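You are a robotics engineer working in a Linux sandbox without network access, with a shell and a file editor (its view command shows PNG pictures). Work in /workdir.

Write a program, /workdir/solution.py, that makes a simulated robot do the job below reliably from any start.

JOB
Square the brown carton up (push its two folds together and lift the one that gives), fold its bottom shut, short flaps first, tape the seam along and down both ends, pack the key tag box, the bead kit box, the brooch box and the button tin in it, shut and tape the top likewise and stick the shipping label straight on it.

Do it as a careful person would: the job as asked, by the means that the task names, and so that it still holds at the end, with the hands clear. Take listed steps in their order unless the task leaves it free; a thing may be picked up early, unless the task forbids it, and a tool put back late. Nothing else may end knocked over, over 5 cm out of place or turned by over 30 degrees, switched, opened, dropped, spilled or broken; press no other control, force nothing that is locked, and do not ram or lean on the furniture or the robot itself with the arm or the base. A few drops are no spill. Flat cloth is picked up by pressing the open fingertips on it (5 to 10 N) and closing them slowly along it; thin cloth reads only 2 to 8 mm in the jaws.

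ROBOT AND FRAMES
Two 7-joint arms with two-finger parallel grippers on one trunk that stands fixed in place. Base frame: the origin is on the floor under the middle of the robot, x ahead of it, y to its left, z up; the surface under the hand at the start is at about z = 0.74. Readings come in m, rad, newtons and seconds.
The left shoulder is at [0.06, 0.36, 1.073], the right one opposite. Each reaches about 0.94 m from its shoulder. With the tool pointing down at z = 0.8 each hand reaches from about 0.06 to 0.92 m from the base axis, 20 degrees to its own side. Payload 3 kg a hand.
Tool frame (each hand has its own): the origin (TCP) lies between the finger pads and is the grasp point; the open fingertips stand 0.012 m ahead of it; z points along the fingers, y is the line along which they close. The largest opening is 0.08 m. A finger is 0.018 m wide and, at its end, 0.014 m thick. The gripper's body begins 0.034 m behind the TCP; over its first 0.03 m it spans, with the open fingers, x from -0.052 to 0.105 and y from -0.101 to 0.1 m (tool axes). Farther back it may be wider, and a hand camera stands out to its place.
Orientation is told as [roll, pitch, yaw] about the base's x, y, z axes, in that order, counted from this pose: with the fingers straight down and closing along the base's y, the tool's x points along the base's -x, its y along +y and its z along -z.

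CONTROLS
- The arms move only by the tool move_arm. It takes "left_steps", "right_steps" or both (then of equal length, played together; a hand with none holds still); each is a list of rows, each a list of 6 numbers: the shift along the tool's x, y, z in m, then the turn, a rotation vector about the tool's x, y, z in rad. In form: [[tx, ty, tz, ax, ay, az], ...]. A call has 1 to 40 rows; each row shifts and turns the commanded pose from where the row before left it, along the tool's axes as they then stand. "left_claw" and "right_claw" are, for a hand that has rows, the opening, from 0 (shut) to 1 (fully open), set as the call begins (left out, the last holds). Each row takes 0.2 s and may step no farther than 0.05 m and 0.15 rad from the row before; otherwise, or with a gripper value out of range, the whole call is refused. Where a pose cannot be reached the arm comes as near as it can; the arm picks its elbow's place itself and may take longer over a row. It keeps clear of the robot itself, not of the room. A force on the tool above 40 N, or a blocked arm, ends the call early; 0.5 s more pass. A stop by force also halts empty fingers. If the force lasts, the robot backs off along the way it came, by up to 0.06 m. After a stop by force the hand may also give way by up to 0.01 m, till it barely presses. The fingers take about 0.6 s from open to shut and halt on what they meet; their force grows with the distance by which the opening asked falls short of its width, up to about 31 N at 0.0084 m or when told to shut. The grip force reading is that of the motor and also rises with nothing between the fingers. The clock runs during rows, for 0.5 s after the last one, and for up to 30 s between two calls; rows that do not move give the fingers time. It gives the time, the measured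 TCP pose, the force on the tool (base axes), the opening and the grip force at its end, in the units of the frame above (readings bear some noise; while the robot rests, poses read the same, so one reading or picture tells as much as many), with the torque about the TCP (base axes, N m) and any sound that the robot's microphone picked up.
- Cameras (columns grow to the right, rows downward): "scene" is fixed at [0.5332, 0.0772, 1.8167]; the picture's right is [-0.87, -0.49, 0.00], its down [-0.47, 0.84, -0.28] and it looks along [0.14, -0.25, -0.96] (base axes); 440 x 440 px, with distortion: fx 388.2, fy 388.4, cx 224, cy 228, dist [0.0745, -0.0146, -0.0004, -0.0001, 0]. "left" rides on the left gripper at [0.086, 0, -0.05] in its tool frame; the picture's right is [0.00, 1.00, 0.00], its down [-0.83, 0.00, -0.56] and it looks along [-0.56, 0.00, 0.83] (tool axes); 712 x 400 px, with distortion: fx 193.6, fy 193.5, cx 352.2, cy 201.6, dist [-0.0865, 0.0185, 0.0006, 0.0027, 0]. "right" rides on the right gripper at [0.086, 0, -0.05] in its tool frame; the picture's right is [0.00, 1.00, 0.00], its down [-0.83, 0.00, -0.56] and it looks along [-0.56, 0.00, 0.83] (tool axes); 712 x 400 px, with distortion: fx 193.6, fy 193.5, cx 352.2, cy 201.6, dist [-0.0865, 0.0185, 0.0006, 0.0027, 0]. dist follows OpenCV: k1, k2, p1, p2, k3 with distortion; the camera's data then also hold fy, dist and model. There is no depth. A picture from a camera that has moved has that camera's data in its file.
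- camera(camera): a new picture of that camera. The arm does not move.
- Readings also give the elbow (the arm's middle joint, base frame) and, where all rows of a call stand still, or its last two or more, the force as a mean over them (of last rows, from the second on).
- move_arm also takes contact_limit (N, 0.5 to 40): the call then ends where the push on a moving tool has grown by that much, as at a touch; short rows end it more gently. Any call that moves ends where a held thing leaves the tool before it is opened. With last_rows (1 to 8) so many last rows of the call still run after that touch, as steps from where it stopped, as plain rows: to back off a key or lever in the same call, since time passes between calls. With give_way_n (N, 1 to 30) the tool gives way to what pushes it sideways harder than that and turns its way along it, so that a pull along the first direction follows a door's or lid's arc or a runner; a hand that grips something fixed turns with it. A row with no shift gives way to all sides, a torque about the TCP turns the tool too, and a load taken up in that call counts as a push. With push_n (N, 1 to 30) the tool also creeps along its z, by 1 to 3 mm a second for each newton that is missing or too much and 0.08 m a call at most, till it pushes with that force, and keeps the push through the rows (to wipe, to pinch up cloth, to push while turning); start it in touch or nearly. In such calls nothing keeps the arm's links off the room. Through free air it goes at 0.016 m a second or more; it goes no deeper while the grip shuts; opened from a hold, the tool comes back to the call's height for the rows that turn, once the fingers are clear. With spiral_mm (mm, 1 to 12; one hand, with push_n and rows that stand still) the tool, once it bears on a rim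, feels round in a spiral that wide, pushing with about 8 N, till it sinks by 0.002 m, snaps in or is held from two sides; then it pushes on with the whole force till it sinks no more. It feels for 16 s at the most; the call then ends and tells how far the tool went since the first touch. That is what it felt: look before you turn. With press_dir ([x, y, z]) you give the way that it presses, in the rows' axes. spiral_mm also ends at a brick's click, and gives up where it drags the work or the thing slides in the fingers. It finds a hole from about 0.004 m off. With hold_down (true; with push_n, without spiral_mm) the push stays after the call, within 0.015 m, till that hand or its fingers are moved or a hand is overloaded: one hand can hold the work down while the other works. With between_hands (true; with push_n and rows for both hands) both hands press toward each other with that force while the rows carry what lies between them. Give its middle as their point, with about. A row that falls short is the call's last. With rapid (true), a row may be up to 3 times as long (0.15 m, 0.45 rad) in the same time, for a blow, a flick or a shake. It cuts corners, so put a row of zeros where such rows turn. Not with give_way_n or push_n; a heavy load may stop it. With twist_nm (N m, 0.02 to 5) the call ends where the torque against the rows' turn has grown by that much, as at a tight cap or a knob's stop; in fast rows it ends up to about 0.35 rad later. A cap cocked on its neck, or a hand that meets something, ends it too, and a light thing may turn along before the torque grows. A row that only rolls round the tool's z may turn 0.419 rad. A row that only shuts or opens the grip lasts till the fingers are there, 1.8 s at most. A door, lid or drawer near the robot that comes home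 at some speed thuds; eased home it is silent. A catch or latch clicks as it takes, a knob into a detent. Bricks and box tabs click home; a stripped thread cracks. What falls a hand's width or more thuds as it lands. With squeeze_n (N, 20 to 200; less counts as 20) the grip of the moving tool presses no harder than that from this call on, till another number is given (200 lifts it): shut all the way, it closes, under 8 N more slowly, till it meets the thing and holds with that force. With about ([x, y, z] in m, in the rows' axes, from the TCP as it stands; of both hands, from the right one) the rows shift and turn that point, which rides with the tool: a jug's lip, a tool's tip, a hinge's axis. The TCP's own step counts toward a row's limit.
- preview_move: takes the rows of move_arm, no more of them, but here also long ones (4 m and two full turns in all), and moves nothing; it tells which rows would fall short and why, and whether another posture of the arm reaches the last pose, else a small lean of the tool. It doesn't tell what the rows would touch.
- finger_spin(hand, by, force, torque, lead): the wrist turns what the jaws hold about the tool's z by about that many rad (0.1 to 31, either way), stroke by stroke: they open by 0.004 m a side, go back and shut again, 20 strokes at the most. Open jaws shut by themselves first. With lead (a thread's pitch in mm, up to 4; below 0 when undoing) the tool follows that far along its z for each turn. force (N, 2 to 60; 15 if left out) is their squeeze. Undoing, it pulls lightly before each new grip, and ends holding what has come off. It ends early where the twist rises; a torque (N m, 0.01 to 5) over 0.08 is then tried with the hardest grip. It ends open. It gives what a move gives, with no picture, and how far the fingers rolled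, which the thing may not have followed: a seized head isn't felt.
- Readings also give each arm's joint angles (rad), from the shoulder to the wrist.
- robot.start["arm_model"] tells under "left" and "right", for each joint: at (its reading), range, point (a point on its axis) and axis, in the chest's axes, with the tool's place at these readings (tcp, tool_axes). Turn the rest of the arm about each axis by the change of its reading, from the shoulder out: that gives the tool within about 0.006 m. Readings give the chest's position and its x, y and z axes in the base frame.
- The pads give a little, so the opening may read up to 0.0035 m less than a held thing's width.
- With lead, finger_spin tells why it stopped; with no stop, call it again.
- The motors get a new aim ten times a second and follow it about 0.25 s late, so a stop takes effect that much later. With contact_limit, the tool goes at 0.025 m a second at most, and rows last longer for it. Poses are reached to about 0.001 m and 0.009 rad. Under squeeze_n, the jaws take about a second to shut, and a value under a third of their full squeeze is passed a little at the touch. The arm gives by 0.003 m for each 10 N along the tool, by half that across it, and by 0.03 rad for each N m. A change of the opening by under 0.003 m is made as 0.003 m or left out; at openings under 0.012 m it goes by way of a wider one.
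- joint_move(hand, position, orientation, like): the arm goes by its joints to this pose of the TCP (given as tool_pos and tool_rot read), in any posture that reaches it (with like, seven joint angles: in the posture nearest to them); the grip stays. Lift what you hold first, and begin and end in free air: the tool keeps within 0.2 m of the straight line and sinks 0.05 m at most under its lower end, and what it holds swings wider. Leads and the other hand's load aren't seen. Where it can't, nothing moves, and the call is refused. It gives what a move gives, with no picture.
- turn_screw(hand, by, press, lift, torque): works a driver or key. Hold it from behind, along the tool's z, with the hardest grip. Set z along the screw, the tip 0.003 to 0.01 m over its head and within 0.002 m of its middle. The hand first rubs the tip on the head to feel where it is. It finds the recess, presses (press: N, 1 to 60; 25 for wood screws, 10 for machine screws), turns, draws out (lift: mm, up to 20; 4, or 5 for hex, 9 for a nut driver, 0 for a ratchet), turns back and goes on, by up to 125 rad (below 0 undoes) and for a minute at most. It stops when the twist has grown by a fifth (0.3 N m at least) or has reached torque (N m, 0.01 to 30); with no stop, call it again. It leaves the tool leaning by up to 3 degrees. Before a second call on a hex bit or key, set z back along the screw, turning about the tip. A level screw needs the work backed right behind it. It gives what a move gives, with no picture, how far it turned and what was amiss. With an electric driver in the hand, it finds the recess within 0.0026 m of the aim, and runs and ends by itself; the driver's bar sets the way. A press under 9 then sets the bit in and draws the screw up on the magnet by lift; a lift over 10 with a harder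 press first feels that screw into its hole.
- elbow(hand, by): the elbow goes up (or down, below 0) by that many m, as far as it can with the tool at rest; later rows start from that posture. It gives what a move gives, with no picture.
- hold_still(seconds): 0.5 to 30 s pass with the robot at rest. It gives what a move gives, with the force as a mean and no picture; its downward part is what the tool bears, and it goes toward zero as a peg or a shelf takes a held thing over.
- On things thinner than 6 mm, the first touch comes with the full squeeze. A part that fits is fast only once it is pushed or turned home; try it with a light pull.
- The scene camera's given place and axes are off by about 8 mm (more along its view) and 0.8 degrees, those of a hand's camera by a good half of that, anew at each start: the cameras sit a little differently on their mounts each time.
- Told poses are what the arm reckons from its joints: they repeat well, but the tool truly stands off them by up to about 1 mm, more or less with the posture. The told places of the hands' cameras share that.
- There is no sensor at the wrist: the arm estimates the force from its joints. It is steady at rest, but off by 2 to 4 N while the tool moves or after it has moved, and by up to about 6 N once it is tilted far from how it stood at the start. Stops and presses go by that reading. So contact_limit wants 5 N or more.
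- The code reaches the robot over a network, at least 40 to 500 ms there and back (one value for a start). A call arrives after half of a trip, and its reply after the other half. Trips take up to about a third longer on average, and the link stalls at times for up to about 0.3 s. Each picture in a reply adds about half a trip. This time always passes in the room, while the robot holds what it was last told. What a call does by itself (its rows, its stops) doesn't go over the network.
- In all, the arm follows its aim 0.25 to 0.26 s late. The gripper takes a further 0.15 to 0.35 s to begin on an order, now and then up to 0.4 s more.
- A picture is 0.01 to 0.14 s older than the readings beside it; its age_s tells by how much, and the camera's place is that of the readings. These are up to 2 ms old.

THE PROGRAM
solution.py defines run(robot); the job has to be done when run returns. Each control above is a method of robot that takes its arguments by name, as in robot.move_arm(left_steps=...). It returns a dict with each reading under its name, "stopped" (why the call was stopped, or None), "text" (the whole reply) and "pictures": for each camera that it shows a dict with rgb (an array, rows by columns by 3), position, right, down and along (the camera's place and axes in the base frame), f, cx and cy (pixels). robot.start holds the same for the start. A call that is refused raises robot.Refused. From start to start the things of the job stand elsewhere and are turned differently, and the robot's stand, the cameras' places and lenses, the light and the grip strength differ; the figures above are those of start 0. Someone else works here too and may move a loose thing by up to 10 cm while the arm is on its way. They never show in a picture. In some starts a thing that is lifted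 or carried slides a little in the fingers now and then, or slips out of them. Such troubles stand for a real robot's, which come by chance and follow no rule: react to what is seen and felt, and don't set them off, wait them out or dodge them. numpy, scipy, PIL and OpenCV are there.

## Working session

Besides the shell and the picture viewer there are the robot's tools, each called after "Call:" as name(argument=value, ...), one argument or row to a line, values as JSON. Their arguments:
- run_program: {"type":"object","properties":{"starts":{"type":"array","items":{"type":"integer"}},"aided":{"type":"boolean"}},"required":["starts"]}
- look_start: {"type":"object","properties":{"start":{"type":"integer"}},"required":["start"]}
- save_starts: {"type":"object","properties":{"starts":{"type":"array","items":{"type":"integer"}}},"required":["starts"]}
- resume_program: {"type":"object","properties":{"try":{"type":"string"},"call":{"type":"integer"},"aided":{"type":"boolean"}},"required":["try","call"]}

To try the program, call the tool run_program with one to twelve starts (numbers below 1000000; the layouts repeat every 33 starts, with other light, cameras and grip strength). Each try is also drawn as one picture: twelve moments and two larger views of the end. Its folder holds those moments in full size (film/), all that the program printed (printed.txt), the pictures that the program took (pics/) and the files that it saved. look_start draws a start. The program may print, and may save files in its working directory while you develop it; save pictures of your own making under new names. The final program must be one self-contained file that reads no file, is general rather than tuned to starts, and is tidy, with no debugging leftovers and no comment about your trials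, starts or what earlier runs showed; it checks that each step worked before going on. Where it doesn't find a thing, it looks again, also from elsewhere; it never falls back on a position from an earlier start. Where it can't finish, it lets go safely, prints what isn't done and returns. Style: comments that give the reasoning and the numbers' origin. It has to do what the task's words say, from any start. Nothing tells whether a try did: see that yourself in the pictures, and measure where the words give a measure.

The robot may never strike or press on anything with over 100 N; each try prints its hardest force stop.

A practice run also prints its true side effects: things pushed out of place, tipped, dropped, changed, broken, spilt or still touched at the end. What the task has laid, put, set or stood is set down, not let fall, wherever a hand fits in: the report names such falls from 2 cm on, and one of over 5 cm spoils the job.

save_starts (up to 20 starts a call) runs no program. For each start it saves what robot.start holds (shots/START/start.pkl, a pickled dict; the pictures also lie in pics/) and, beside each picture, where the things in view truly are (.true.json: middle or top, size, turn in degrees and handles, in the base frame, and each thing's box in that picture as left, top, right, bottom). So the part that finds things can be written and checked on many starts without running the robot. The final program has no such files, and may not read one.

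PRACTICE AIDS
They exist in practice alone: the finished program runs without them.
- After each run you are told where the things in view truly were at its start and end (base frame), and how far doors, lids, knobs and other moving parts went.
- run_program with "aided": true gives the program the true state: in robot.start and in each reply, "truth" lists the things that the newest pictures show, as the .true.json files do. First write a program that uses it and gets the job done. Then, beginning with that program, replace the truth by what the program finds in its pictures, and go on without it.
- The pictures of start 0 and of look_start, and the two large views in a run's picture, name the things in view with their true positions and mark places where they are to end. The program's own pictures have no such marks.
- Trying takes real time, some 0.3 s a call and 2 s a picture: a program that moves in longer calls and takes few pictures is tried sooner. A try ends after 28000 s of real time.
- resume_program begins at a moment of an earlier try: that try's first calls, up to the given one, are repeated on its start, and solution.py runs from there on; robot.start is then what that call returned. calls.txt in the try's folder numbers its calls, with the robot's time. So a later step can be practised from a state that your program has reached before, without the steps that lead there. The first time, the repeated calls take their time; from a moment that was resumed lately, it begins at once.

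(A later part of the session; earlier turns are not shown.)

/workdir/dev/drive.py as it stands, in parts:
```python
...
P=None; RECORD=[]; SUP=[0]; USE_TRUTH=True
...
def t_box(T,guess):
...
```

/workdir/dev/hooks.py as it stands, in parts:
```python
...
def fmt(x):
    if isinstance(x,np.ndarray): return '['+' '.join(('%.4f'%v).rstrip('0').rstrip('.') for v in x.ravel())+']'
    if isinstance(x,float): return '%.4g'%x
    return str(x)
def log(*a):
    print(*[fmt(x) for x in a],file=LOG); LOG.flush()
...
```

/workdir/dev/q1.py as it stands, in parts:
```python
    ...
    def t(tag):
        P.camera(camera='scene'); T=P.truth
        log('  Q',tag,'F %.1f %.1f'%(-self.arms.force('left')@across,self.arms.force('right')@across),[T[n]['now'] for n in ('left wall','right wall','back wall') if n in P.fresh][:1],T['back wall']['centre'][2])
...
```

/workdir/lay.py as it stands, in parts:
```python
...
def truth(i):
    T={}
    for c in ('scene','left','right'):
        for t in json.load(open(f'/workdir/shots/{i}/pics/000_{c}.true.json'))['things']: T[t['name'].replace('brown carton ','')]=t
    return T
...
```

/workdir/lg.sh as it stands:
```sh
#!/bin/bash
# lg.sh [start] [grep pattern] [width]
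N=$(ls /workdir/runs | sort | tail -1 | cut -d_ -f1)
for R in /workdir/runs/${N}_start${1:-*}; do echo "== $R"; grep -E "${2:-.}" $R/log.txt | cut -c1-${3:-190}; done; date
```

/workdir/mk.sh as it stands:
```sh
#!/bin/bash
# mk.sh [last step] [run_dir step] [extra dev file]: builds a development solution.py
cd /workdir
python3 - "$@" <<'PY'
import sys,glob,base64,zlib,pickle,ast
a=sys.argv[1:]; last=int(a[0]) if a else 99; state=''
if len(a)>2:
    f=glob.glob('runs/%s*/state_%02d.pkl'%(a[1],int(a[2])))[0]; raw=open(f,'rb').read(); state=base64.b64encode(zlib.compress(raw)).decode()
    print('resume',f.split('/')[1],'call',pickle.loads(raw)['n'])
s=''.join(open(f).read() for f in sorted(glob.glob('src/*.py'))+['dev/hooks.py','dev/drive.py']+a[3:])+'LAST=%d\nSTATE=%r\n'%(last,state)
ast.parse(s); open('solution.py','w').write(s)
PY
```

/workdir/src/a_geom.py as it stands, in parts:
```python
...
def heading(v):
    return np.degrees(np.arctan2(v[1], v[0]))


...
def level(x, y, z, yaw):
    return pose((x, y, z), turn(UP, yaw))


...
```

Call:
run_program(
  starts=[0,9,4,13],
  aided=true,
)

```text
start 0: the program ran to its end; ended at 640 s after 316 calls; force stops 0; side effects: none; picture: runs/096_start0/film.png
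truly, at the start (base frame, m): brown carton middle [0.649, -0.188, 0.742], turned -71.0 degrees; key tag box middle [0.736, 0.196, 0.754], turned 87.0 degrees; brown carton inside top [0.607, -0.202, 0.818], turned -71.0 degrees; bead kit box middle [0.615, -0.005, 0.757], turned 81.0 degrees; brooch box middle [0.767, 0.011, 0.756], turned -52.0 degrees; button tin middle [0.624, 0.091, 0.754], turned 59.0 degrees; shipping label middle [0.886, 0.009, 0.815], turned -65.0 degrees; brown carton left bottom flap middle [0.557, -0.182, 0.748], turned to 0.0 degrees (shut 90.0, open 0.0); brown carton front bottom flap middle [0.565, -0.216, 0.742], turned to 0.0 degrees (shut 90.0, open 0.0); brown carton back bottom flap middle [0.613, -0.358, 0.751], turned to 0.0 degrees (shut 90.0, open 0.0); brown carton left wall middle [0.637, -0.154, 0.748], turned to 2.0 degrees (shut 90.0, open 0.0); brown carton back wall middle [0.697, -0.329, 0.751], turned to 178.0 degrees (shut 90.0, open 0.0); brown carton left top flap middle [0.718, -0.127, 0.748], turned to 0.0 degrees (shut 90.0, open 0.0); brown carton front top flap middle [0.733, -0.159, 0.742], turned to 0.0 degrees (shut 90.0, open 0.0); brown carton back top flap middle [0.781, -0.301, 0.751], turned to 0.0 degrees (shut 90.0, open 0.0); label feeder middle [0.91, 0.02, 0.777], turned -65.0 degrees
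truly, at the end (base frame, m): brown carton middle [0.681, -0.063, 0.866], turned 127.0 degrees; key tag box middle [0.74, 0.2, 0.754], turned 0.0 degrees; brown carton inside top [0.62, -0.11, 0.911], turned 127.0 degrees; bead kit box middle [0.704, 0.32, 0.757], turned 0.0 degrees; brooch box middle [0.593, 0.341, 0.756], turned -90.0 degrees; button tin middle [0.629, 0.24, 0.754], turned 23.0 degrees; shipping label middle [0.886, 0.009, 0.815], turned -65.0 degrees; brown carton right bottom flap middle [0.575, -0.051, 0.913], turned to 90.0 degrees (shut 90.0, open 0.0); brown carton back bottom flap middle [0.588, -0.132, 0.917], turned to 90.3 degrees (shut 90.0, open 0.0); brown carton left bottom flap middle [0.664, -0.168, 0.913], turned to 90.0 degrees (shut 90.0, open 0.0); brown carton right wall middle [0.552, -0.02, 0.866], turned to 89.6 degrees (shut 90.0, open 0.0); brown carton front bottom flap middle [0.651, -0.086, 0.917], turned to 90.2 degrees (shut 90.0, open 0.0); brown carton back wall middle [0.558, -0.155, 0.866], turned to 90.4 degrees (shut 90.0, open 0.0); brown carton left wall middle [0.687, -0.199, 0.866], turned to 89.6 degrees (shut 90.0, open 0.0); brown carton right top flap middle [0.552, -0.02, 0.782], turned to -0.0 degrees (shut 90.0, open 0.0); brown carton back top flap middle [0.558, -0.155, 0.778], turned to 0.3 degrees (shut 90.0, open 0.0)
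truly, parts that move: brown carton left bottom flap turns from 90 (shut) to 0 (open) degrees: 0 at the start, 0 to 147.8 on the way, 90 at the end; brown carton front bottom flap turns from 90 (shut) to 0 (open) degrees: 0 at the start, 0 to 90.3 on the way, 90.2 at the end; brown carton back bottom flap turns from 90 (shut) to 0 (open) degrees: 0 at the start, -1.5 to 90.3 on the way, 90.3 at the end; brown carton left wall turns from 90 (shut) to 0 (open) degrees: 2 at the start, 2 to 135 on the way, 89.6 at the end; brown carton back wall turns from 90 (shut) to 0 (open) degrees: 178 at the start, 45 to 178 on the way, 90.4 at the end; brown carton left top flap turns from 90 (shut) to 0 (open) degrees: 0 at the start, 0 to 0 on the way, 0 at the end; brown carton front top flap turns from 90 (shut) to 0 (open) degrees: 0 at the start, -0.9 to 1.7 on the way, 0.4 at the end; brown carton back top flap turns from 90 (shut) to 0 (open) degrees: 0 at the start, -0.4 to 1.7 on the way, 0.3 at the end

start 9: the program ran to its end; ended at 109 s after 57 calls; force stops 0; side effects: none; picture: runs/096_start9/film.png
truly, at the start (base frame, m): brown carton middle [0.622, -0.173, 0.742], turned 17.0 degrees; key tag box middle [0.607, 0.346, 0.754], turned -96.0 degrees; brown carton inside top [0.635, -0.215, 0.818], turned 17.0 degrees; bead kit box middle [0.54, 0.166, 0.757], turned 138.0 degrees; brooch box middle [0.694, 0.132, 0.756], turned 110.0 degrees; button tin middle [0.498, -0.017, 0.754], turned 19.0 degrees; shipping label middle [0.781, 0.131, 0.815], turned -94.0 degrees; brown carton left wall middle [0.589, -0.183, 0.748], turned to 2.0 degrees (shut 90.0, open 0.0); brown carton left bottom flap middle [0.613, -0.264, 0.748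], turned to 0.0 degrees (shut 90.0, open 0.0); brown carton left top flap middle [0.564, -0.101, 0.748], turned to 0.0 degrees (shut 90.0, open 0.0); brown carton front bottom flap middle [0.648, -0.258, 0.742], turned to 0.0 degrees (shut 90.0, open 0.0); brown carton front top flap middle [0.597, -0.088, 0.742], turned to 0.0 degrees (shut 90.0, open 0.0); label feeder middle [0.807, 0.129, 0.777], turned -94.0 degrees; brown carton back top flap middle [0.741, -0.045, 0.751], turned to 0.0 degrees (shut 90.0, open 0.0); brown carton back wall middle [0.766, -0.13, 0.751], turned to 178.0 degrees (shut 90.0, open 0.0); red tape gun middle [0.641, -0.468, 0.769], turned 16.0 degrees
truly, at the end (base frame, m): key tag box middle [0.607, 0.346, 0.754], turned -96.0 degrees; brown carton inside top [0.635, -0.215, 0.818], turned 17.0 degrees; bead kit box middle [0.661, 0.239, 0.757], turned 180.0 degrees; brooch box middle [0.762, 0.312, 0.756], turned 89.0 degrees; button tin middle [0.501, 0.28, 0.754], turned 23.0 degrees; shipping label middle [0.801, 0.152, 0.815], turned -123.0 degrees; label feeder middle [0.807, 0.131, 0.777], turned -96.0 degrees; brown carton right top flap middle [0.775, -0.039, 0.744], turned to -0.0 degrees (shut 90.0, open 0.0); brown carton back top flap middle [0.741, -0.045, 0.751], turned to 0.0 degrees (shut 90.0, open 0.0); stapler middle [1.205, 0.41, 0.756], turned -84.0 degrees; stapler arm middle [1.205, 0.409, 0.781], turned to -0.0 degrees (shut 0.0, open 9.0); brown carton front top flap middle [0.597, -0.088, 0.742], turned to 0.0 degrees (shut 90.0, open 0.0); brown carton back wall middle [0.766, -0.13, 0.751], turned to 178.0 degrees (shut 90.0, open 0.0)
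truly, parts that move: brown carton left wall turns from 90 (shut) to 0 (open) degrees: 2 at the start, 2 to 2 on the way, 2 at the end; brown carton left bottom flap turns from 90 (shut) to 0 (open) degrees: 0 at the start, 0 to 0 on the way, 0 at the end; brown carton left top flap turns from 90 (shut) to 0 (open) degrees: 0 at the start, 0 to 0 on the way, 0 at the end; brown carton front bottom flap turns from 90 (shut) to 0 (open) degrees: 0 at the start, 0 to 0 on the way, 0 at the end; brown carton front top flap turns from 90 (shut) to 0 (open) degrees: 0 at the start, 0 to 0 on the way, 0 at the end; brown carton back top flap turns from 90 (shut) to 0 (open) degrees: 0 at the start, 0 to 0 on the way, 0 at the end; brown carton back wall turns from 90 (shut) to 0 (open) degrees: 178 at the start, 178 to 178 on the way, 178 at the end; brown carton right top flap turns from 90 (shut) to 0 (open) degrees: -0 at the start, -0 to -0 on the way, -0 at the end
FAILED making room Trouble('the left hand fell short')

start 4: the program ran to its end; ended at 310 s after 171 calls; force stops 1, the hardest at 41 N; side effects: order carton left bottom is still touched; picture: runs/096_start4/film.png
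truly, at the start (base frame, m): brown carton middle [0.578, -0.154, 0.742], turned -99.0 degrees; key tag box middle [0.502, 0.026, 0.754], turned -16.0 degrees; brown carton inside top [0.533, -0.147, 0.818], turned -99.0 degrees; bead kit box middle [0.46, 0.125, 0.757], turned -90.0 degrees; brooch box middle [0.652, 0.025, 0.756], turned 80.0 degrees; button tin middle [0.568, 0.123, 0.754], turned 123.0 degrees; shipping label middle [0.746, 0.017, 0.815], turned -105.0 degrees; brown carton back wall middle [0.554, -0.302, 0.751], turned to 178.0 degrees (shut 90.0, open 0.0); brown carton back top flap middle [0.642, -0.316, 0.751], turned to 0.0 degrees (shut 90.0, open 0.0); brown carton back bottom flap middle [0.467, -0.288, 0.751], turned to 0.0 degrees (shut 90.0, open 0.0); brown carton front top flap middle [0.665, -0.168, 0.742], turned to 0.0 degrees (shut 90.0, open 0.0); brown carton left wall middle [0.583, -0.119, 0.748], turned to 2.0 degrees (shut 90.0, open 0.0); brown carton front bottom flap middle [0.49, -0.14, 0.742], turned to 0.0 degrees (shut 90.0, open 0.0); brown carton left top flap middle [0.667, -0.132, 0.748], turned to 0.0 degrees (shut 90.0, open 0.0); label feeder middle [0.771, 0.01, 0.777], turned -105.0 degrees; red tape gun middle [0.596, -0.574, 0.769], turned 10.0 degrees
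truly, at the end (base frame, m): brown carton middle [0.456, -0.102, 0.869], turned -84.0 degrees; key tag box middle [0.492, 0.26, 0.754], turned 0.0 degrees; bead kit box middle [0.455, 0.36, 0.757], turned 0.0 degrees; brooch box middle [0.722, 0.2, 0.756], turned 90.0 degrees; button tin middle [0.628, 0.22, 0.754], turned 123.0 degrees; shipping label middle [0.746, 0.017, 0.815], turned -106.0 degrees; brown carton left bottom flap middle [0.524, -0.023, 0.912], turned to 92.2 degrees (shut 90.0, open 0.0); brown carton left wall middle [0.521, 0.014, 0.866], turned to 87.4 degrees (shut 90.0, open 0.0); brown carton back bottom flap middle [0.61, -0.09, 0.957], turned to -1.2 degrees (shut 90.0, open 0.0); brown carton back wall middle [0.61, -0.092, 0.869], turned to 92.6 degrees (shut 90.0, open 0.0); brown carton front bottom flap middle [0.456, -0.1, 0.957], turned to 0.1 degrees (shut 90.0, open 0.0); brown carton left top flap middle [0.521, 0.013, 0.781], turned to -0.0 degrees (shut 90.0, open 0.0); brown carton right bottom flap middle [0.542, -0.169, 0.918], turned to 88.1 degrees (shut 90.0, open 0.0); brown carton back top flap middle [0.609, -0.094, 0.78], turned to 1.3 degrees (shut 90.0, open 0.0); brown carton front top flap middle [0.457, -0.103, 0.78], turned to 1.0 degrees (shut 90.0, open 0.0); brown carton right wall middle [0.545, -0.208, 0.871], turned to 87.4 degrees (shut 90.0, open 0.0)
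truly, parts that move: brown carton back wall turns from 90 (shut) to 0 (open) degrees: 178 at the start, 45 to 178 on the way, 92.6 at the end; brown carton back top flap turns from 90 (shut) to 0 (open) degrees: 0 at the start, -0.2 to 1.3 on the way, 1.3 at the end; brown carton back bottom flap turns from 90 (shut) to 0 (open) degrees: 0 at the start, -1.5 to 0 on the way, -1.2 at the end; brown carton front top flap turns from 90 (shut) to 0 (open) degrees: 0 at the start, 0 to 1.2 on the way, 1 at the end; brown carton left wall turns from 90 (shut) to 0 (open) degrees: 2 at the start, 2 to 135 on the way, 87.4 at the end; brown carton front bottom flap turns from 90 (shut) to 0 (open) degrees: 0 at the start, 0 to 0.1 on the way, 0.1 at the end; brown carton left top flap turns from 90 (shut) to 0 (open) degrees: 0 at the start, 0 to 0 on the way, -0 at the end; brown carton left bottom flap turns from 90 (shut) to 0 (open) degrees: 0 at the start, 0 to 97 on the way, 92.2 at the end
FAILED folding the bottom Trouble('stopped in row 1 (right hand): the force on the tool passed its limit at 41 N (the readings are from after the stop); the commanded pose is n

start 13: the program ran to its end; ended at 761 s after 309 calls; force stops 0; side effects: none; picture: runs/096_start13/film.png
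truly, at the start (base frame, m): brown carton middle [0.625, -0.175, 0.742], turned -90.0 degrees; key tag box middle [0.713, 0.14, 0.754], turned -6.0 degrees; brown carton inside top [0.58, -0.175, 0.818], turned -90.0 degrees; bead kit box middle [0.518, -0.006, 0.757], turned 67.0 degrees; brooch box middle [0.457, 0.146, 0.756], turned 78.0 degrees; button tin middle [0.597, 0.182, 0.754], turned 148.0 degrees; shipping label middle [0.76, 0.04, 0.815], turned -90.0 degrees; brown carton back wall middle [0.625, -0.325, 0.751], turned to 178.0 degrees (shut 90.0, open 0.0); brown carton back top flap middle [0.714, -0.325, 0.751], turned to 0.0 degrees (shut 90.0, open 0.0); brown carton back bottom flap middle [0.536, -0.325, 0.751], turned to 0.0 degrees (shut 90.0, open 0.0); brown carton right wall middle [0.625, -0.36, 0.744], turned to 2.0 degrees (shut 90.0, open 0.0); brown carton left wall middle [0.625, -0.14, 0.748], turned to 2.0 degrees (shut 90.0, open 0.0); brown carton front top flap middle [0.714, -0.175, 0.742], turned to 0.0 degrees (shut 90.0, open 0.0); brown carton front bottom flap middle [0.536, -0.175, 0.742], turned to 0.0 degrees (shut 90.0, open 0.0); brown carton left top flap middle [0.71, -0.14, 0.748], turned to 0.0 degrees (shut 90.0, open 0.0); brown carton right bottom flap middle [0.54, -0.36, 0.744], turned to -0.0 degrees (shut 90.0, open 0.0)
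truly, at the end (base frame, m): brown carton middle [0.612, -0.063, 0.866], turned 126.0 degrees; key tag box middle [0.713, 0.14, 0.754], turned -6.0 degrees; brown carton inside top [0.55, -0.108, 0.911], turned 126.0 degrees; bead kit box middle [0.7, 0.24, 0.757], turned 0.0 degrees; brooch box middle [0.479, 0.26, 0.756], turned 90.0 degrees; button tin middle [0.6, 0.239, 0.754], turned 147.0 degrees; shipping label middle [0.76, 0.04, 0.815], turned -90.0 degrees; brown carton right bottom flap middle [0.507, -0.049, 0.913], turned to 90.2 degrees (shut 90.0, open 0.0); brown carton back bottom flap middle [0.519, -0.132, 0.917], turned to 90.3 degrees (shut 90.0, open 0.0); brown carton left bottom flap middle [0.594, -0.168, 0.913], turned to 90.1 degrees (shut 90.0, open 0.0); brown carton right wall middle [0.484, -0.019, 0.866], turned to 90.3 degrees (shut 90.0, open 0.0); brown carton front bottom flap middle [0.581, -0.086, 0.917], turned to 90.3 degrees (shut 90.0, open 0.0); brown carton back wall middle [0.489, -0.155, 0.866], turned to 89.7 degrees (shut 90.0, open 0.0); brown carton left wall middle [0.616, -0.199, 0.866], turned to 90.3 degrees (shut 90.0, open 0.0); brown carton right top flap middle [0.484, -0.019, 0.782], turned to 0.1 degrees (shut 90.0, open 0.0); brown carton back top flap middle [0.489, -0.155, 0.778], turned to -0.0 degrees (shut 90.0, open 0.0)
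truly, parts that move: brown carton back wall turns from 90 (shut) to 0 (open) degrees: 178 at the start, 45 to 178 on the way, 89.7 at the end; brown carton back top flap turns from 90 (shut) to 0 (open) degrees: 0 at the start, -0.6 to 1.7 on the way, -0 at the end; brown carton back bottom flap turns from 90 (shut) to 0 (open) degrees: 0 at the start, -0.2 to 90.3 on the way, 90.3 at the end; brown carton right wall turns from 90 (shut) to 0 (open) degrees: 2 at the start, 2 to 135 on the way, 90.3 at the end; brown carton left wall turns from 90 (shut) to 0 (open) degrees: 2 at the start, 2 to 135 on the way, 90.3 at the end; brown carton front top flap turns from 90 (shut) to 0 (open) degrees: 0 at the start, -1.1 to 1.7 on the way, -0.4 at the end; brown carton front bottom flap turns from 90 (shut) to 0 (open) degrees: 0 at the start, 0 to 90.3 on the way, 90.3 at the end; brown carton left top flap turns from 90 (shut) to 0 (open) degrees: 0 at the start, 0 to 0 on the way, -0 at the end
```

```bash
cd /workdir && ./lg.sh 9 "." 150 | tail -16;  ./lg.sh 4 "." 150 | tail -17; ./lg.sh 0 "SEE.* (box|tube|gun) at|SEE.*NONE|STEP|FAIL|>>|REF" 170 | tail -n +4;  ./lg.sh 13 "SEE.* (box|tube|gun) at|SEE.*NONE|STEP|FAIL|>>|REF" 170 | grep -v good | tail -n +4
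```

```text
#44 t88  R [0.385 -0.52 1.16] F[-1.3 0 0.2] w0.0801 
#45 t91  L [0.688 0.133 1.1] F[-1.6 -1.4 1.6] w0.0643 
#46 t93  L [0.695 0.131 0.846] F[0.6 -0.5 0.3] w0.0801 
  SEE#47 good brooch box at [0.694 0.133 19.967] e 0.3 0.8 -0.0 s1.00
#48 t96  L [0.694 0.132 0.802] F[-1.7 -0.8 1.6] w0.0760 
#49 t97  L [0.695 0.132 0.773] F[-1.3 0.1 2.6] w0.0760 
#50 t99  L [0.694 0.132 0.773] F[-3 -0.3 3.5] w0.0600 
#51 t101  L [0.694 0.132 0.832] F[-0.4 0.3 -0.3] w0.0600 
#52 t104  L [0.78 0.32 0.792] F[-0.5 -1.7 -0.5] w0.0595 
#53 t106  L [0.783 0.316 0.784] F[-4.2 -6 17.7] w0.0592 
#54 t108  L [0.783 0.316 0.784] F[-1.2 -0.5 -0.8] w0.0760 
FAILED making room Trouble('the left hand fell short') move:283 < grip:292 < deliver:1129 < fetch:1099 < put_aside:1132
  TRUTH#55  btf=0 bw=178 ftf=0 rtf=-0 sa=-0 carton [0.622, -0.173, 0.742] yaw 17.0 tilt 0
  TRUTH#56  btf=0 bw=178 ftf=0 rtf=-0 sa=-0
  TRUTH#57  btf=0 bw=178 ftf=0 rtf=-0 sa=-0
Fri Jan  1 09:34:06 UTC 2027
#157 t288  R [0.56 -0.208 0.911] F[0 1.9 5.4] w0.0143 
#158 t294 hold_still 
#159 t296  R [0.559 -0.202 0.912] F[-1.9 0.8 0.7] w0.0303 
#160 t297  R [0.56 -0.206 0.946] F[-0.4 0.7 0.5] w0.0303 
#161 t298  R [0.56 -0.206 1.02] F[-0.5 0.3 -1.7] w0.0303 
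#162 t299  R [0.553 0.014 1.02] F[-0.2 0.2 -1] w0.0000 
#163 t300  R [0.552 0.014 1.004] F[0.3 -1 11.6] w0.0000 
#164 t304  R [0.555 -0.064 0.926] F[-0.5 0.9 2.3] w0.0000 
#165 t305  R [0.554 -0.025 0.99] F[0.3 0.5 -2.1] w0.0000 
#166 t306  R [0.553 0.022 0.961] F[-0.9 0.2 0.6] w0.0299 
#167 t309  R [0.553 0.004 0.927] F[-0.3 1.1 35.1] w0.0299 
#168 t310  R [0.554 0.011 0.93] F[-0.6 -0.5 7.8] w0.0119 >> stopped in row 1 (right hand): the force on the tool passed its limit at 41 N (the reading
FAILED folding the bottom Trouble('stopped in row 1 (right hand): the force on the tool passed its limit at 41 N (the readings are from after the stop
  TRUTH#169  bbf=-1 btf=1 bw=93 fbf=0 ftf=1 lbf=92 ltf=-0 lw=87 rbf=88 carton [0.456, -0.1, 0.87] yaw -84.0 tilt 90
  TRUTH#170  bbf=-1 btf=1 bw=93 fbf=0 ftf=1 lbf=92 ltf=-0 lw=87 rbf=88 carton [0.456, -0.101, 0.869] yaw -84.0 tilt 90
  TRUTH#171  bbf=-1 btf=1 bw=93 fbf=0 ftf=1 lbf=92 ltf=-0 lw=87 rbf=88 rw=87 carton [0.456, -0.102, 0.869] yaw -84.0 tilt 90
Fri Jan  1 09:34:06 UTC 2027
  SEE#18 good brooch box at [0.769 0.011 37.761] e 1.7 0.4 -0.2 s0.92
  SEE#18 good key tag box at [0.738 0.196 -93.495] e 2.0 0.3 -0.5 s0.95
  SEE#18 gun at [0.766 -0.567 -3.047] e -0.9 -0.8 1.0 s0.72
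STEP 1 making room call 18 t24 site [0.62 -0.11]
  SEE#35 good bead kit box at [0.614 -0.004 -99.528] e -1.2 1.4 -0.5 s1.00
  SEE#47 good key tag box at [0.736 0.197 -93.238] e -0.0 0.7 -0.2 s0.79
  SEE#59 good brooch box at [0.767 0.013 37.777] e -0.3 1.8 -0.2 s1.00
STEP 2 squaring the carton up call 82 t144 site [0.62 -0.11]
  SEE#106 tube at [0.626 -0.121 -88.24] skew 10 flaps [1 1 3 -7] e 1.3 -1.2 -0.3 s0.64 true z0.818 [nan nan 0 -0] walls [79 101 79]
STEP 3 standing it bottom up call 106 t197 site [0.62 -0.11]
  SEE#118 box at [0.62 -0.111 -87.355] skew -1 flaps [1 5 -0 -0] e 1.5 -0.8 0.6 s0.74 true z0.866 [-0 -0 -0 0] walls [90 90 90]
STEP 4 folding the bottom call 118 t232 site [0.62 -0.11]
  SEE#148 box at [0.61 -0.112 -84.44] skew 3 flaps [87 90 -3 -0] e 1.1 -0.4 0.4 s0.76 true z0.866 [87 93 -2 0] walls [87 93 87]
  SEE#165 box at [0.612 -0.112 -84.434] skew 2 flaps [89 86 45 45] e 1.5 -0.7 0.8 s0.78 true z0.866 [89 89 44 45] walls [87 93 87]
STEP 5 taping the bottom call 165 t328 site [0.62 -0.11]
  SEE#180 box at [0.615 -0.114 -52.908] skew 0 flaps [81 82 45 44] e 0.9 -1.3 1.0 s0.66 true z0.866 [87 88 44 44] walls [90 90 90]
  SEE#185 gun at [0.768 -0.564 -2.596] e 0.8 2.0 1.4 s0.84
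#204 t402  R [0.788 -0.343 0.989] F[0.6 -5.2 -6.7] w0.0221 >> heard: rip, rip
#208 t410  R [0.715 -0.245 1.107] F[-1.3 -1.2 -3.1] w0.0221 >> heard: rip
#211 t415  R [0.645 -0.153 1.104] F[-0.4 -2.2 -2.3] w0.0221 >> heard: rip, rip
#212 t418  R [0.691 -0.212 1.2] F[-0.6 -1.2 -5.6] w0.0221 >> heard: snap
  SEE#226 box at [0.616 -0.112 -52.198] skew 1 flaps [86 86 90 92] e 1.4 -1.1 1.4 s0.68 true z0.866 [90 90 90 90] walls [90 90 90]
  SEE#240 box at [0.62 -0.11 -124.518] skew -1 flaps [87 89 93 91] e 0.5 0.2 0.5 s0.70 true z0.866 [90 90 90 90] walls [90 90 90]
  SEE#255 box at [0.621 -0.11 -34.735] skew 1 flaps [89 87 93 90] e 0.1 0.4 0.7 s0.66 true z0.866 [90 90 90 90] walls [90 90 90]
  SEE#270 box at [0.621 -0.11 -52.673] skew 1 flaps [84 87 93 92] e 0.5 -0.5 1.2 s0.67 true z0.866 [90 90 90 90] walls [90 90 90]
  SEE#276 gun at [0.769 -0.561 -1.266] e 0.1 2.1 0.7 s0.83
#292 t582  R [0.797 -0.342 0.942] F[2 -3.6 -5.6] w0.0221 >> heard: rip
#294 t586  R [0.796 -0.34 0.988] F[2 -6.1 -6.6] w0.0221 >> heard: rip
#300 t597  R [0.722 -0.242 1.102] F[-0.2 -1.5 1.8] w0.0221 >> heard: rip
#301 t600  R [0.652 -0.15 1.102] F[1 -2.8 2.2] w0.0221 >> heard: rip, rip
#302 t603  R [0.697 -0.209 1.201] F[-1.5 0 -4.9] w0.0221 >> heard: snap
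  SEE#316 box at [0.62 -0.11 -52.667] skew 1 flaps [85 87 90 89] e 0.9 -1.2 1.2 s0.68 true z0.866 [90 90 90 90] walls [90 90 90]
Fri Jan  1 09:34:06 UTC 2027
STEP 1 making room call 18 t29 site [0.62 -0.11]
STEP 2 squaring the carton up call 70 t143 site [0.55 -0.11]
  SEE#97 tube at [0.553 -0.117 -89.85] skew 6 flaps [1 1 2 -6] e -1.0 -1.2 0.2 s0.81 true z0.818 [nan nan -0 -0] walls [83 97 83]
STEP 3 standing it bottom up call 97 t211 site [0.55 -0.11]
  SEE#112 box at [0.55 -0.112 -87.719] skew -1 flaps [2 3 -1 1] e -0.6 -1.5 1.2 s0.81 true z0.866 [-0 -0 -0 0] walls [91 89 91]
STEP 4 folding the bottom call 112 t258 site [0.55 -0.11]
  SEE#143 box at [0.543 -0.113 -84.753] skew 2 flaps [87 90 -1 1] e -0.5 -0.5 1.0 s0.77 true z0.866 [90 92 -0 0] walls [87 93 87]
  SEE#161 box at [0.546 -0.114 -84.016] skew 3 flaps [88 85 47 46] e 0.1 -1.1 1.3 s0.74 true z0.866 [90 90 46 46] walls [87 93 87]
STEP 5 taping the bottom call 161 t372 site [0.55 -0.11]
  SEE#175 box at [0.541 -0.117 -54.19] skew -0 flaps [81 82 45 46] e 0.1 -1.1 0.8 s0.71 true z0.866 [90 90 45 45] walls [90 90 90]
  SEE#181 gun at [0.638 -0.555 11.18] e -1.0 0.8 1.2 s0.78
#198 t465  R [0.711 -0.353 0.987] F[4.9 -3.3 -6.4] w0.0220 >> heard: rip, rip
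#204 t478  R [0.638 -0.251 1.103] F[0 1.3 2.3] w0.0220 >> heard: rip
#205 t482  R [0.569 -0.157 1.103] F[3.8 -1.6 2.7] w0.0220 >> heard: rip, rip
#206 t484  R [0.613 -0.218 1.2] F[1.6 2.5 -5.1] w0.0220 >> heard: snap
  SEE#220 box at [0.541 -0.117 -53.881] skew 0 flaps [83 83 89 89] e 0.1 -1.0 1.1 s0.69 true z0.866 [90 90 90 90] walls [90 90 90]
  SEE#235 box at [0.551 -0.11 -124.193] skew -0 flaps [88 88 90 88] e 0.4 0.1 1.2 s0.76 true z0.866 [90 90 90 90] walls [90 90 90]
  SEE#251 box at [0.549 -0.109 -34.761] skew 1 flaps [87 87 93 87] e -0.4 -0.1 1.0 s0.62 true z0.866 [90 90 90 90] walls [90 90 90]
  SEE#265 box at [0.551 -0.11 -54.166] skew -0 flaps [84 83 91 90] e 0.1 -0.8 0.8 s0.72 true z0.866 [90 90 90 90] walls [90 90 90]
  SEE#271 gun at [0.638 -0.554 12.721] e -1.3 1.1 0.7 s0.78
#287 t696  R [0.722 -0.347 0.988] F[4.6 -1.3 -5.5] w0.0220 >> heard: rip, rip
#292 t706  R [0.647 -0.244 1.104] F[1.2 1 -0.4] w0.0220 >> heard: rip
#294 t712  R [0.579 -0.151 1.104] F[1 -0.3 3] w0.0220 >> heard: rip, rip
#295 t715  R [0.624 -0.21 1.201] F[0 1.9 -4] w0.0220 >> heard: snap
  SEE#309 box at [0.551 -0.11 -54.109] skew -0 flaps [84 83 89 89] e 0.3 -0.8 0.5 s0.68 true z0.866 [90 90 90 90] walls [90 90 90]
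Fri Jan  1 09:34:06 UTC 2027
```

```bash
cd /workdir && grep -A28 "^STEP 4" runs/096_start4/log.txt | cut -c1-120 | head -18; grep -B2 "^STEP 4" runs/096_start4/log.txt | cut -c1-170; grep -A26 "^STEP 4" runs/096_start0/log.txt | cut -c1-100 | tail -22
```

```text
STEP 4 folding the bottom call 146 t268 site [0.54 -0.1]
#147 t270  L [0.356 0.33 1.159] F[-0.7 -0.7 0.4] w0.0796 
#148 t271  R [0.435 -0.25 1.181] F[-1 -0.6 0] w0.0799 
#149 t276 joint_move R [0.56 -0.214 1.1] F[-0.5 0 -0.5] w0.0799 q[-1.34 1.07 1.97 2.3 -1.28 1.31 -2.07] 
#150 t277  R [0.56 -0.214 1.1] F[-0.2 0.1 -0.7] w0.0799 
#151 t278  R [0.559 -0.213 1.019] F[-0.9 0.6 0.5] w0.0000 
#152 t279  R [0.56 -0.214 1.004] F[0.2 0.4 11.1] w0.0000 
#153 t282  R [0.558 -0.137 0.927] F[-1.1 -0.8 2.6] w0.0000 
#154 t284  R [0.558 -0.176 0.99] F[-0.9 1 -1.5] w0.0000 
#155 t285  R [0.56 -0.221 0.961] F[-1 0.6 -0.5] w0.0299 
#156 t287  R [0.56 -0.201 0.914] F[-1.3 0.1 5.6] w0.0299 
#157 t288  R [0.56 -0.208 0.911] F[0 1.9 5.4] w0.0143 
#158 t294 hold_still 
#159 t296  R [0.559 -0.202 0.912] F[-1.9 0.8 0.7] w0.0303 
#160 t297  R [0.56 -0.206 0.946] F[-0.4 0.7 0.5] w0.0303 
#161 t298  R [0.56 -0.206 1.02] F[-0.5 0.3 -1.7] w0.0303 
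#162 t299  R [0.553 0.014 1.02] F[-0.2 0.2 -1] w0.0000 
#163 t300  R [0.552 0.014 1.004] F[0.3 -1 11.6] w0.0000 
#144 t268  L [0.435 0.05 1.18] F[0.4 0 -0.8] w0.0796 R [0.435 -0.25 1.181] F[-0.5 0.2 -0.9] w0.0799 
  SEE#146 box at [0.54 -0.101 -88.135] skew -2 flaps [2 4 -2 0] e 0.2 0.0 0.8 s0.67 true z0.866 [-0 -0 -0 0] walls [91 89 91]
STEP 4 folding the bottom call 146 t268 site [0.54 -0.1]
#123 t243  R [0.641 -0.223 1.02] F[-0.8 -0.6 0.1] w0.0000 
#124 t244  R [0.641 -0.224 1.003] F[-1.9 -1.8 8.6] w0.0000 
#125 t247  R [0.638 -0.147 0.926] F[-1.2 -0.1 1.5] w0.0000 
#126 t249  R [0.639 -0.185 0.99] F[-1.6 -1 -1.6] w0.0000 
#127 t250  R [0.641 -0.231 0.962] F[-1.9 0.1 -0.5] w0.0300 
#128 t253  R [0.641 -0.21 0.915] F[-1 -0.9 6.9] w0.0300 
#129 t254  R [0.642 -0.217 0.912] F[-1.8 1.1 5.7] w0.0139 
#130 t260 hold_still 
#131 t261  R [0.64 -0.211 0.912] F[-1.7 -0.4 1.4] w0.0300 
#132 t262  R [0.641 -0.215 0.947] F[-1.1 -0.2 -1.1] w0.0298 
#133 t263  R [0.641 -0.215 1.02] F[-0.7 -0.4 -1.4] w0.0298 
#134 t265  R [0.631 0.003 1.019] F[-1.8 -1.7 -1] w0.0000 
#135 t266  R [0.631 0.004 1.003] F[-1.2 -1.5 8.3] w0.0000 
#136 t269  R [0.635 -0.074 0.926] F[0.2 1.2 2] w0.0000 
#137 t271  R [0.633 -0.035 0.991] F[-0.9 -0.1 0.4] w0.0000 
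#138 t272  R [0.632 0.011 0.96] F[-1.6 -0.8 0] w0.0300 
#139 t274  R [0.632 -0.008 0.914] F[-2 -1.1 6.2] w0.0300 
#140 t276  R [0.632 -0.002 0.912] F[-1.6 -1.5 7.4] w0.0137 
#141 t281 hold_still 
#142 t282  R [0.632 -0.009 0.912] F[-0.8 0.1 1.7] w0.0304 
#143 t283  R [0.632 -0.005 0.946] F[-1.3 -0.3 -1.7] w0.0302 
#144 t288  R [0.516 -0.26 1.18] F[-1 -0.4 -0.7] w0.0302 
```

View /workdir/runs/096_start4/film.png

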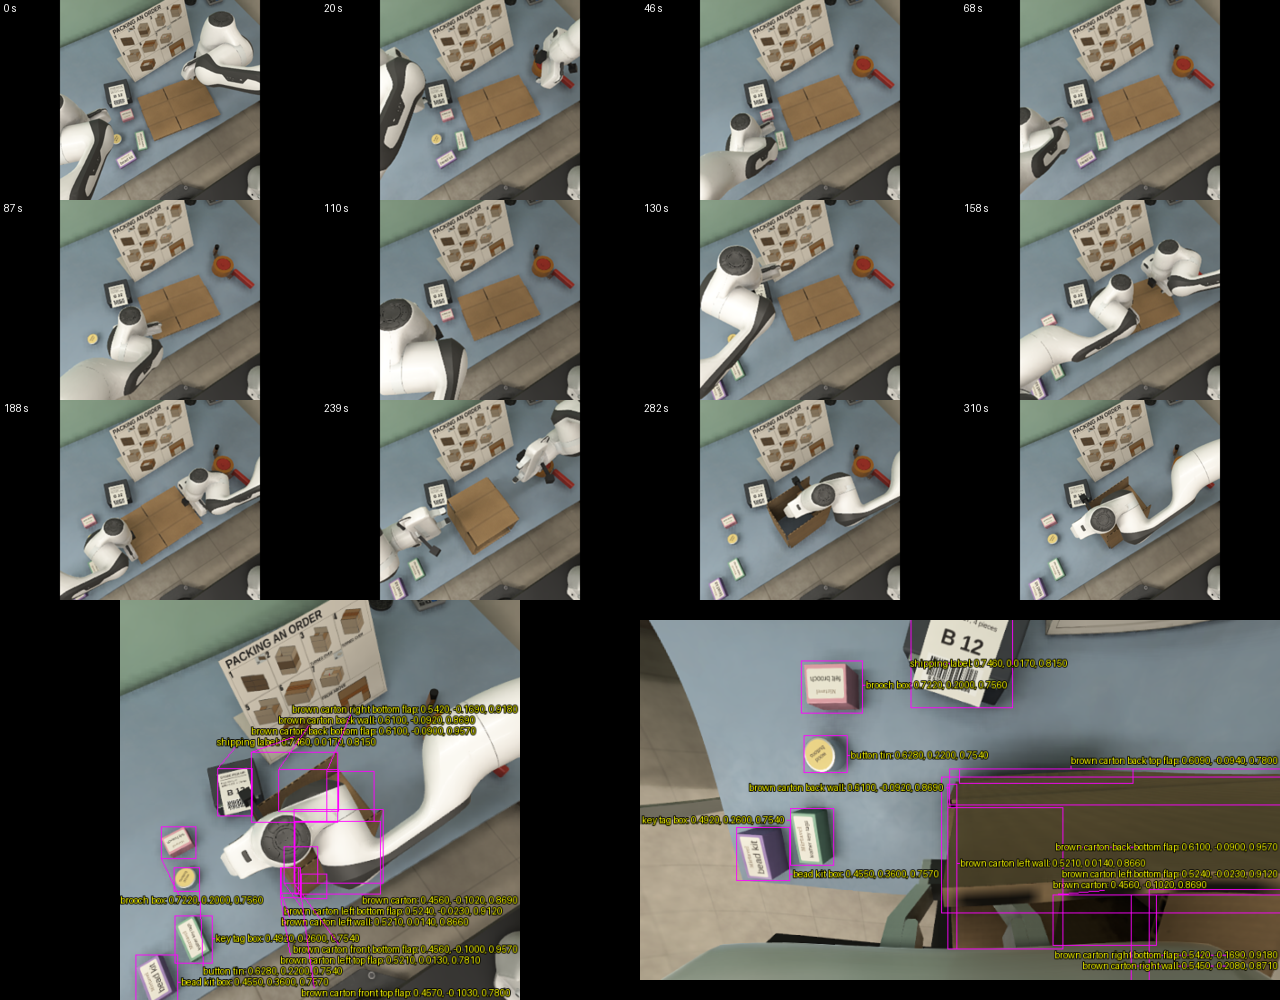

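```bash
cd /workdir && cat > dev/trace.py <<'EOF'
def boxline(cam):
    P.camera(camera=cam); T={n:P.truth[n] for n in P.fresh}; t=t_box(T,level(0,0,0,-87))
    return 'no box' if not t else 'box %s flaps %s walls %s'%(fmt(np.round(np.r_[t[0][:3,3],heading(t[0][:3,0])],3)),fmt(np.round(t[1])),fmt(np.round(t[2][:1])))
def traced(name,cam='scene'):
    f=getattr(Job,name)
    def g(self,*a,**k):
        m=self.arms.move
        def move(*a,**k):
            try: return m(*a,**k)
            finally: log('    T',boxline(cam))
        self.arms.move=move
        try: return f(self,*a,**k)
        finally: self.arms.move=m
    setattr(Job,name,g)
EOF
echo "traced('stroke','left'); traced('crease','left')" > dev/q2.py; ./mk.sh 4 096_start4 4 dev/trace.py dev/q2.py
```

```text
resume 096_start4 call 146
```

Call:
resume_program(
  try="096_start4",
  call=146,
  aided=true,
)

```text
start 4: the program ran to its end; ended at 362 s after 79 calls; force stops 0; side effects: none; picture: runs/097_start4/film.png
truly, at the start (base frame, m): brown carton middle [0.578, -0.154, 0.742], turned -99.0 degrees; key tag box middle [0.502, 0.026, 0.754], turned -16.0 degrees; brown carton inside top [0.533, -0.147, 0.818], turned -99.0 degrees; bead kit box middle [0.46, 0.125, 0.757], turned -90.0 degrees; brooch box middle [0.652, 0.025, 0.756], turned 80.0 degrees; button tin middle [0.568, 0.123, 0.754], turned 123.0 degrees; shipping label middle [0.746, 0.017, 0.815], turned -105.0 degrees; brown carton back wall middle [0.554, -0.302, 0.751], turned to 178.0 degrees (shut 90.0, open 0.0); brown carton back top flap middle [0.642, -0.316, 0.751], turned to 0.0 degrees (shut 90.0, open 0.0); brown carton back bottom flap middle [0.467, -0.288, 0.751], turned to 0.0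 degrees (shut 90.0, open 0.0); brown carton front top flap middle [0.665, -0.168, 0.742], turned to 0.0 degrees (shut 90.0, open 0.0); brown carton left wall middle [0.583, -0.119, 0.748], turned to 2.0 degrees (shut 90.0, open 0.0); brown carton front bottom flap middle [0.49, -0.14, 0.742], turned to 0.0 degrees (shut 90.0, open 0.0); brown carton left top flap middle [0.667, -0.132, 0.748], turned to 0.0 degrees (shut 90.0, open 0.0); label feeder middle [0.771, 0.01, 0.777], turned -105.0 degrees; red tape gun middle [0.596, -0.574, 0.769], turned 10.0 degrees
truly, at the end (base frame, m): brown carton middle [0.442, -0.105, 0.866], turned -85.0 degrees; key tag box middle [0.492, 0.26, 0.754], turned 0.0 degrees; brown carton inside top [0.518, -0.098, 0.911], turned -85.0 degrees; bead kit box middle [0.455, 0.36, 0.757], turned 0.0 degrees; brooch box middle [0.722, 0.2, 0.756], turned 90.0 degrees; button tin middle [0.628, 0.22, 0.754], turned 123.0 degrees; shipping label middle [0.746, 0.017, 0.815], turned -106.0 degrees; brown carton front bottom flap middle [0.469, -0.102, 0.944], turned to 45.3 degrees (shut 90.0, open 0.0); brown carton left bottom flap middle [0.51, -0.027, 0.914], turned to 88.9 degrees (shut 90.0, open 0.0); brown carton right bottom flap middle [0.527, -0.174, 0.914], turned to 88.5 degrees (shut 90.0, open 0.0); brown carton back bottom flap middle [0.568, -0.099, 0.944], turned to 44.9 degrees (shut 90.0, open 0.0); brown carton left wall middle [0.508, 0.011, 0.866], turned to 87.6 degrees (shut 90.0, open 0.0); brown carton right wall middle [0.529, -0.212, 0.866], turned to 87.6 degrees (shut 90.0, open 0.0); brown carton back wall middle [0.595, -0.097, 0.866], turned to 92.4 degrees (shut 90.0, open 0.0); brown carton left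 top flap middle [0.508, 0.011, 0.782], turned to -0.0 degrees (shut 90.0, open 0.0); brown carton right top flap middle [0.529, -0.212, 0.782], turned to 0.0 degrees (shut 90.0, open 0.0)
truly, parts that move: brown carton back wall turns from 90 (shut) to 0 (open) degrees: 178 at the start, 45 to 178 on the way, 92.4 at the end; brown carton back top flap turns from 90 (shut) to 0 (open) degrees: 0 at the start, -0.5 to 1.4 on the way, 1.1 at the end; brown carton back bottom flap turns from 90 (shut) to 0 (open) degrees: 0 at the start, -1.5 to 90.3 on the way, 44.9 at the end; brown carton front top flap turns from 90 (shut) to 0 (open) degrees: 0 at the start, 0 to 1.9 on the way, 1.9 at the end; brown carton left wall turns from 90 (shut) to 0 (open) degrees: 2 at the start, 2 to 135 on the way, 87.6 at the end; brown carton front bottom flap turns from 90 (shut) to 0 (open) degrees: 0 at the start, 0 to 90.3 on the way, 45.3 at the end; brown carton left top flap turns from 90 (shut) to 0 (open) degrees: 0 at the start, 0 to 0 on the way, -0 at the end; brown carton left bottom flap turns from 90 (shut) to 0 (open) degrees: 0 at the start, 0 to 149.9 on the way, 88.9 at the end
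```

```bash
cd /workdir && ./lg.sh 4 . 110 | grep -v hold_still | paste - - | cut -c1-170 | tail -24
```

```text
    T box [0.524 -0.1 0.866 -82.164] flaps [89 93 -1 0] walls [87]	#179 t306  R [0.554 -0.025 0.99] F[-1.6 -0.4 -1] w0.0000 
    T box [0.525 -0.098 0.866 -81.649] flaps [88 46 -1 0] walls [87]	#181 t307  R [0.553 0.021 0.961] F[0 0 -0.5] w0.0299 
    T box [0.525 -0.098 0.866 -81.649] flaps [88 46 -1 0] walls [87]	#183 t310  R [0.553 0.002 0.914] F[-1.1 0.9 6.1] w0.0299 
    T box [0.524 -0.103 0.866 -81.649] flaps [88 123 -1 0] walls [87]	#185 t311  R [0.554 0.008 0.912] F[-0.7 0 7.3] w0.0136 
    T box [0.515 -0.1 0.867 -86.878] flaps [88 148 -1 0] walls [87]	#188 t318  R [0.553 0.001 0.912] F[0.8 -0.1 1.6] w0.0303 
    T box [0.514 -0.101 0.866 -86.359] flaps [88 125 -1 0] walls [87]	#190 t319  R [0.554 0.004 0.947] F[0.3 0.1 -1] w0.0303 
    T box [0.515 -0.1 0.866 -86.359] flaps [88 93 -1 0] walls [87]	#192 t324  R [0.436 -0.25 1.18] F[-1.3 0.6 -1.1] w0.0303 
#193 t325  L [0.355 0.33 1.16] F[-0.2 0.1 -0.5] w0.0796 	#194 t327 joint_move L [0.435 0.049 1.181] F[-0.8 0.7 0.1] w0.0796 q[1.78 -0.74 -0.9 2.28 -0.63 1.07 0.21] 
#195 t328  L [0.435 0.049 1.18] F[-0.9 0.5 0.1] w0.0796 R [0.436 -0.251 1.18] F[-0.6 0.8 -0.6] w0.0796 	  SEE#197 box at [0.515 -0.1 -85.914] skew 3 flaps [85 89 -4 1] e 
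#198 t331  L [0.354 0.33 1.16] F[-0.1 -0.8 0.1] w0.0796 	#199 t336  R [0.594 -0.094 1.1] F[-0.7 0 -1.1] w0.0796 
#200 t336  R [0.594 -0.094 1.1] F[-0.6 0.6 -1] w0.0796 	    T box [0.515 -0.1 0.866 -86.359] flaps [88 93 -1 0] walls [87]
#202 t338  R [0.595 -0.094 1.02] F[-0.7 1 -1.1] w0.0496 	    T box [0.515 -0.1 0.866 -86.359] flaps [88 93 -1 0] walls [87]
#204 t339  R [0.596 -0.094 1.006] F[-1.2 -1.8 10.8] w0.0496 	    T box [0.516 -0.1 0.866 -86.359] flaps [88 93 -1 0] walls [87]
#206 t343  R [0.518 -0.1 0.931] F[0.1 -0.9 10.6] w0.0496 	    T box [0.516 -0.1 0.866 -86.878] flaps [90 90 90 0] walls [88]
#208 t344  R [0.552 -0.098 0.989] F[-0.4 -0.3 -0.3] w0.0496 	    T box [0.52 -0.1 0.866 -85.84] flaps [89 89 45 0] walls [87]
#210 t345  R [0.553 -0.098 1.02] F[0.4 -0.2 -1.4] w0.0496 	    T box [0.52 -0.1 0.866 -85.84] flaps [89 89 45 0] walls [87]
#212 t346  R [0.434 -0.106 1.019] F[-1.6 1.9 -0.2] w0.0496 	    T box [0.52 -0.1 0.866 -85.84] flaps [89 89 45 0] walls [87]
#214 t348  R [0.435 -0.106 1.004] F[-0.3 -0.8 6.8] w0.0496 	    T box [0.52 -0.1 0.866 -85.84] flaps [89 89 45 0] walls [87]
#216 t351  R [0.511 -0.1 0.933] F[-1.1 -1.3 16.7] w0.0496 	    T box [0.52 -0.1 0.866 -85.84] flaps [90 90 45 90] walls [88]
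#218 t353  R [0.473 -0.103 0.991] F[0.3 0.6 -1.6] w0.0496 	    T box [0.518 -0.101 0.866 -85.84] flaps [88 89 45 45] walls [88]
#220 t358  R [0.41 -0.25 1.18] F[-1.3 1.7 0.7] w0.0496 	#221 t359  L [0.354 0.33 1.16] F[-0.5 -0.5 0.5] w0.0796 
#222 t361 joint_move L [0.41 0.049 1.181] F[-0.2 -0.2 -0.3] w0.0796 q[1.86 -0.87 -0.89 2.33 -0.75 1.15 0.33] 	#223 t362  L [0.41 0.05 1.181] F[-0.3 -0.2 -0.2] w0.0796 R [
  SEE#225 box at [0.519 -0.102 -85.32] skew 3 flaps [82 85 45 45] e 0.5 -0.5 0.5 s0.62 true z0.866 [88 89 45 4	DONE t362
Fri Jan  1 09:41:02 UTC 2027	
```

```bash
cd /workdir && ./lg.sh 4 . 110 | grep -v hold_still | sed -n '6,29p' | paste - - | cut -c1-150
```

```text
#150 t276  R [0.56 -0.214 1.1] F[-0.3 -0.2 -0.8] w0.0799 	    T box [0.54 -0.101 0.866 -88.958] flaps [-0 -0 -0 0] walls [91]
#152 t278  R [0.56 -0.214 1.019] F[-0.7 0.9 0.1] w0.0000 	    T box [0.54 -0.101 0.866 -88.958] flaps [-0 -0 -0 0] walls [91]
#154 t279  R [0.559 -0.213 1.004] F[0.1 0.2 11.9] w0.0000 	    T box [0.54 -0.101 0.866 -88.438] flaps [1 -0 -0 0] walls [91]
#156 t282  R [0.557 -0.137 0.926] F[-0.4 -0.7 3.3] w0.0000 	    T box [0.535 -0.101 0.866 -85.323] flaps [94 -0 -1 0] walls [87]
#158 t284  R [0.558 -0.176 0.989] F[-0.3 1.2 -1.2] w0.0000 	    T box [0.534 -0.104 0.866 -85.323] flaps [46 -0 -1 0] walls [86]
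#160 t285  R [0.56 -0.222 0.961] F[-0.8 0.8 -0.4] w0.0299 	    T box [0.534 -0.104 0.866 -85.323] flaps [46 -0 -1 0] walls [94]
#162 t288  R [0.56 -0.201 0.914] F[-0.2 1.1 7] w0.0299 	    T box [0.536 -0.1 0.866 -85.84] flaps [123 -0 -2 0] walls [93]
#164 t289  R [0.56 -0.208 0.912] F[-1.4 2.1 8.1] w0.0150 	    T box [0.529 -0.104 0.867 -82.164] flaps [145 -0 -1 0] walls [94]
#167 t296  R [0.559 -0.202 0.912] F[-1 0.1 1.2] w0.0299 	    T box [0.528 -0.1 0.866 -82.164] flaps [130 -0 -1 0] walls [93]
#169 t297  R [0.56 -0.206 0.946] F[-0.7 0.9 -0.8] w0.0296 	    T box [0.528 -0.1 0.866 -82.164] flaps [108 -0 -1 0] walls [93]
#171 t298  R [0.56 -0.206 1.02] F[-0.7 0.4 -0.2] w0.0296 	    T box [0.528 -0.1 0.866 -82.164] flaps [108 -0 -1 0] walls [87]
#173 t300  R [0.552 0.014 1.019] F[-0.8 -1 -0.6] w0.0000 	    T box [0.528 -0.1 0.866 -82.164] flaps [108 -0 -1 0] walls [87]
```

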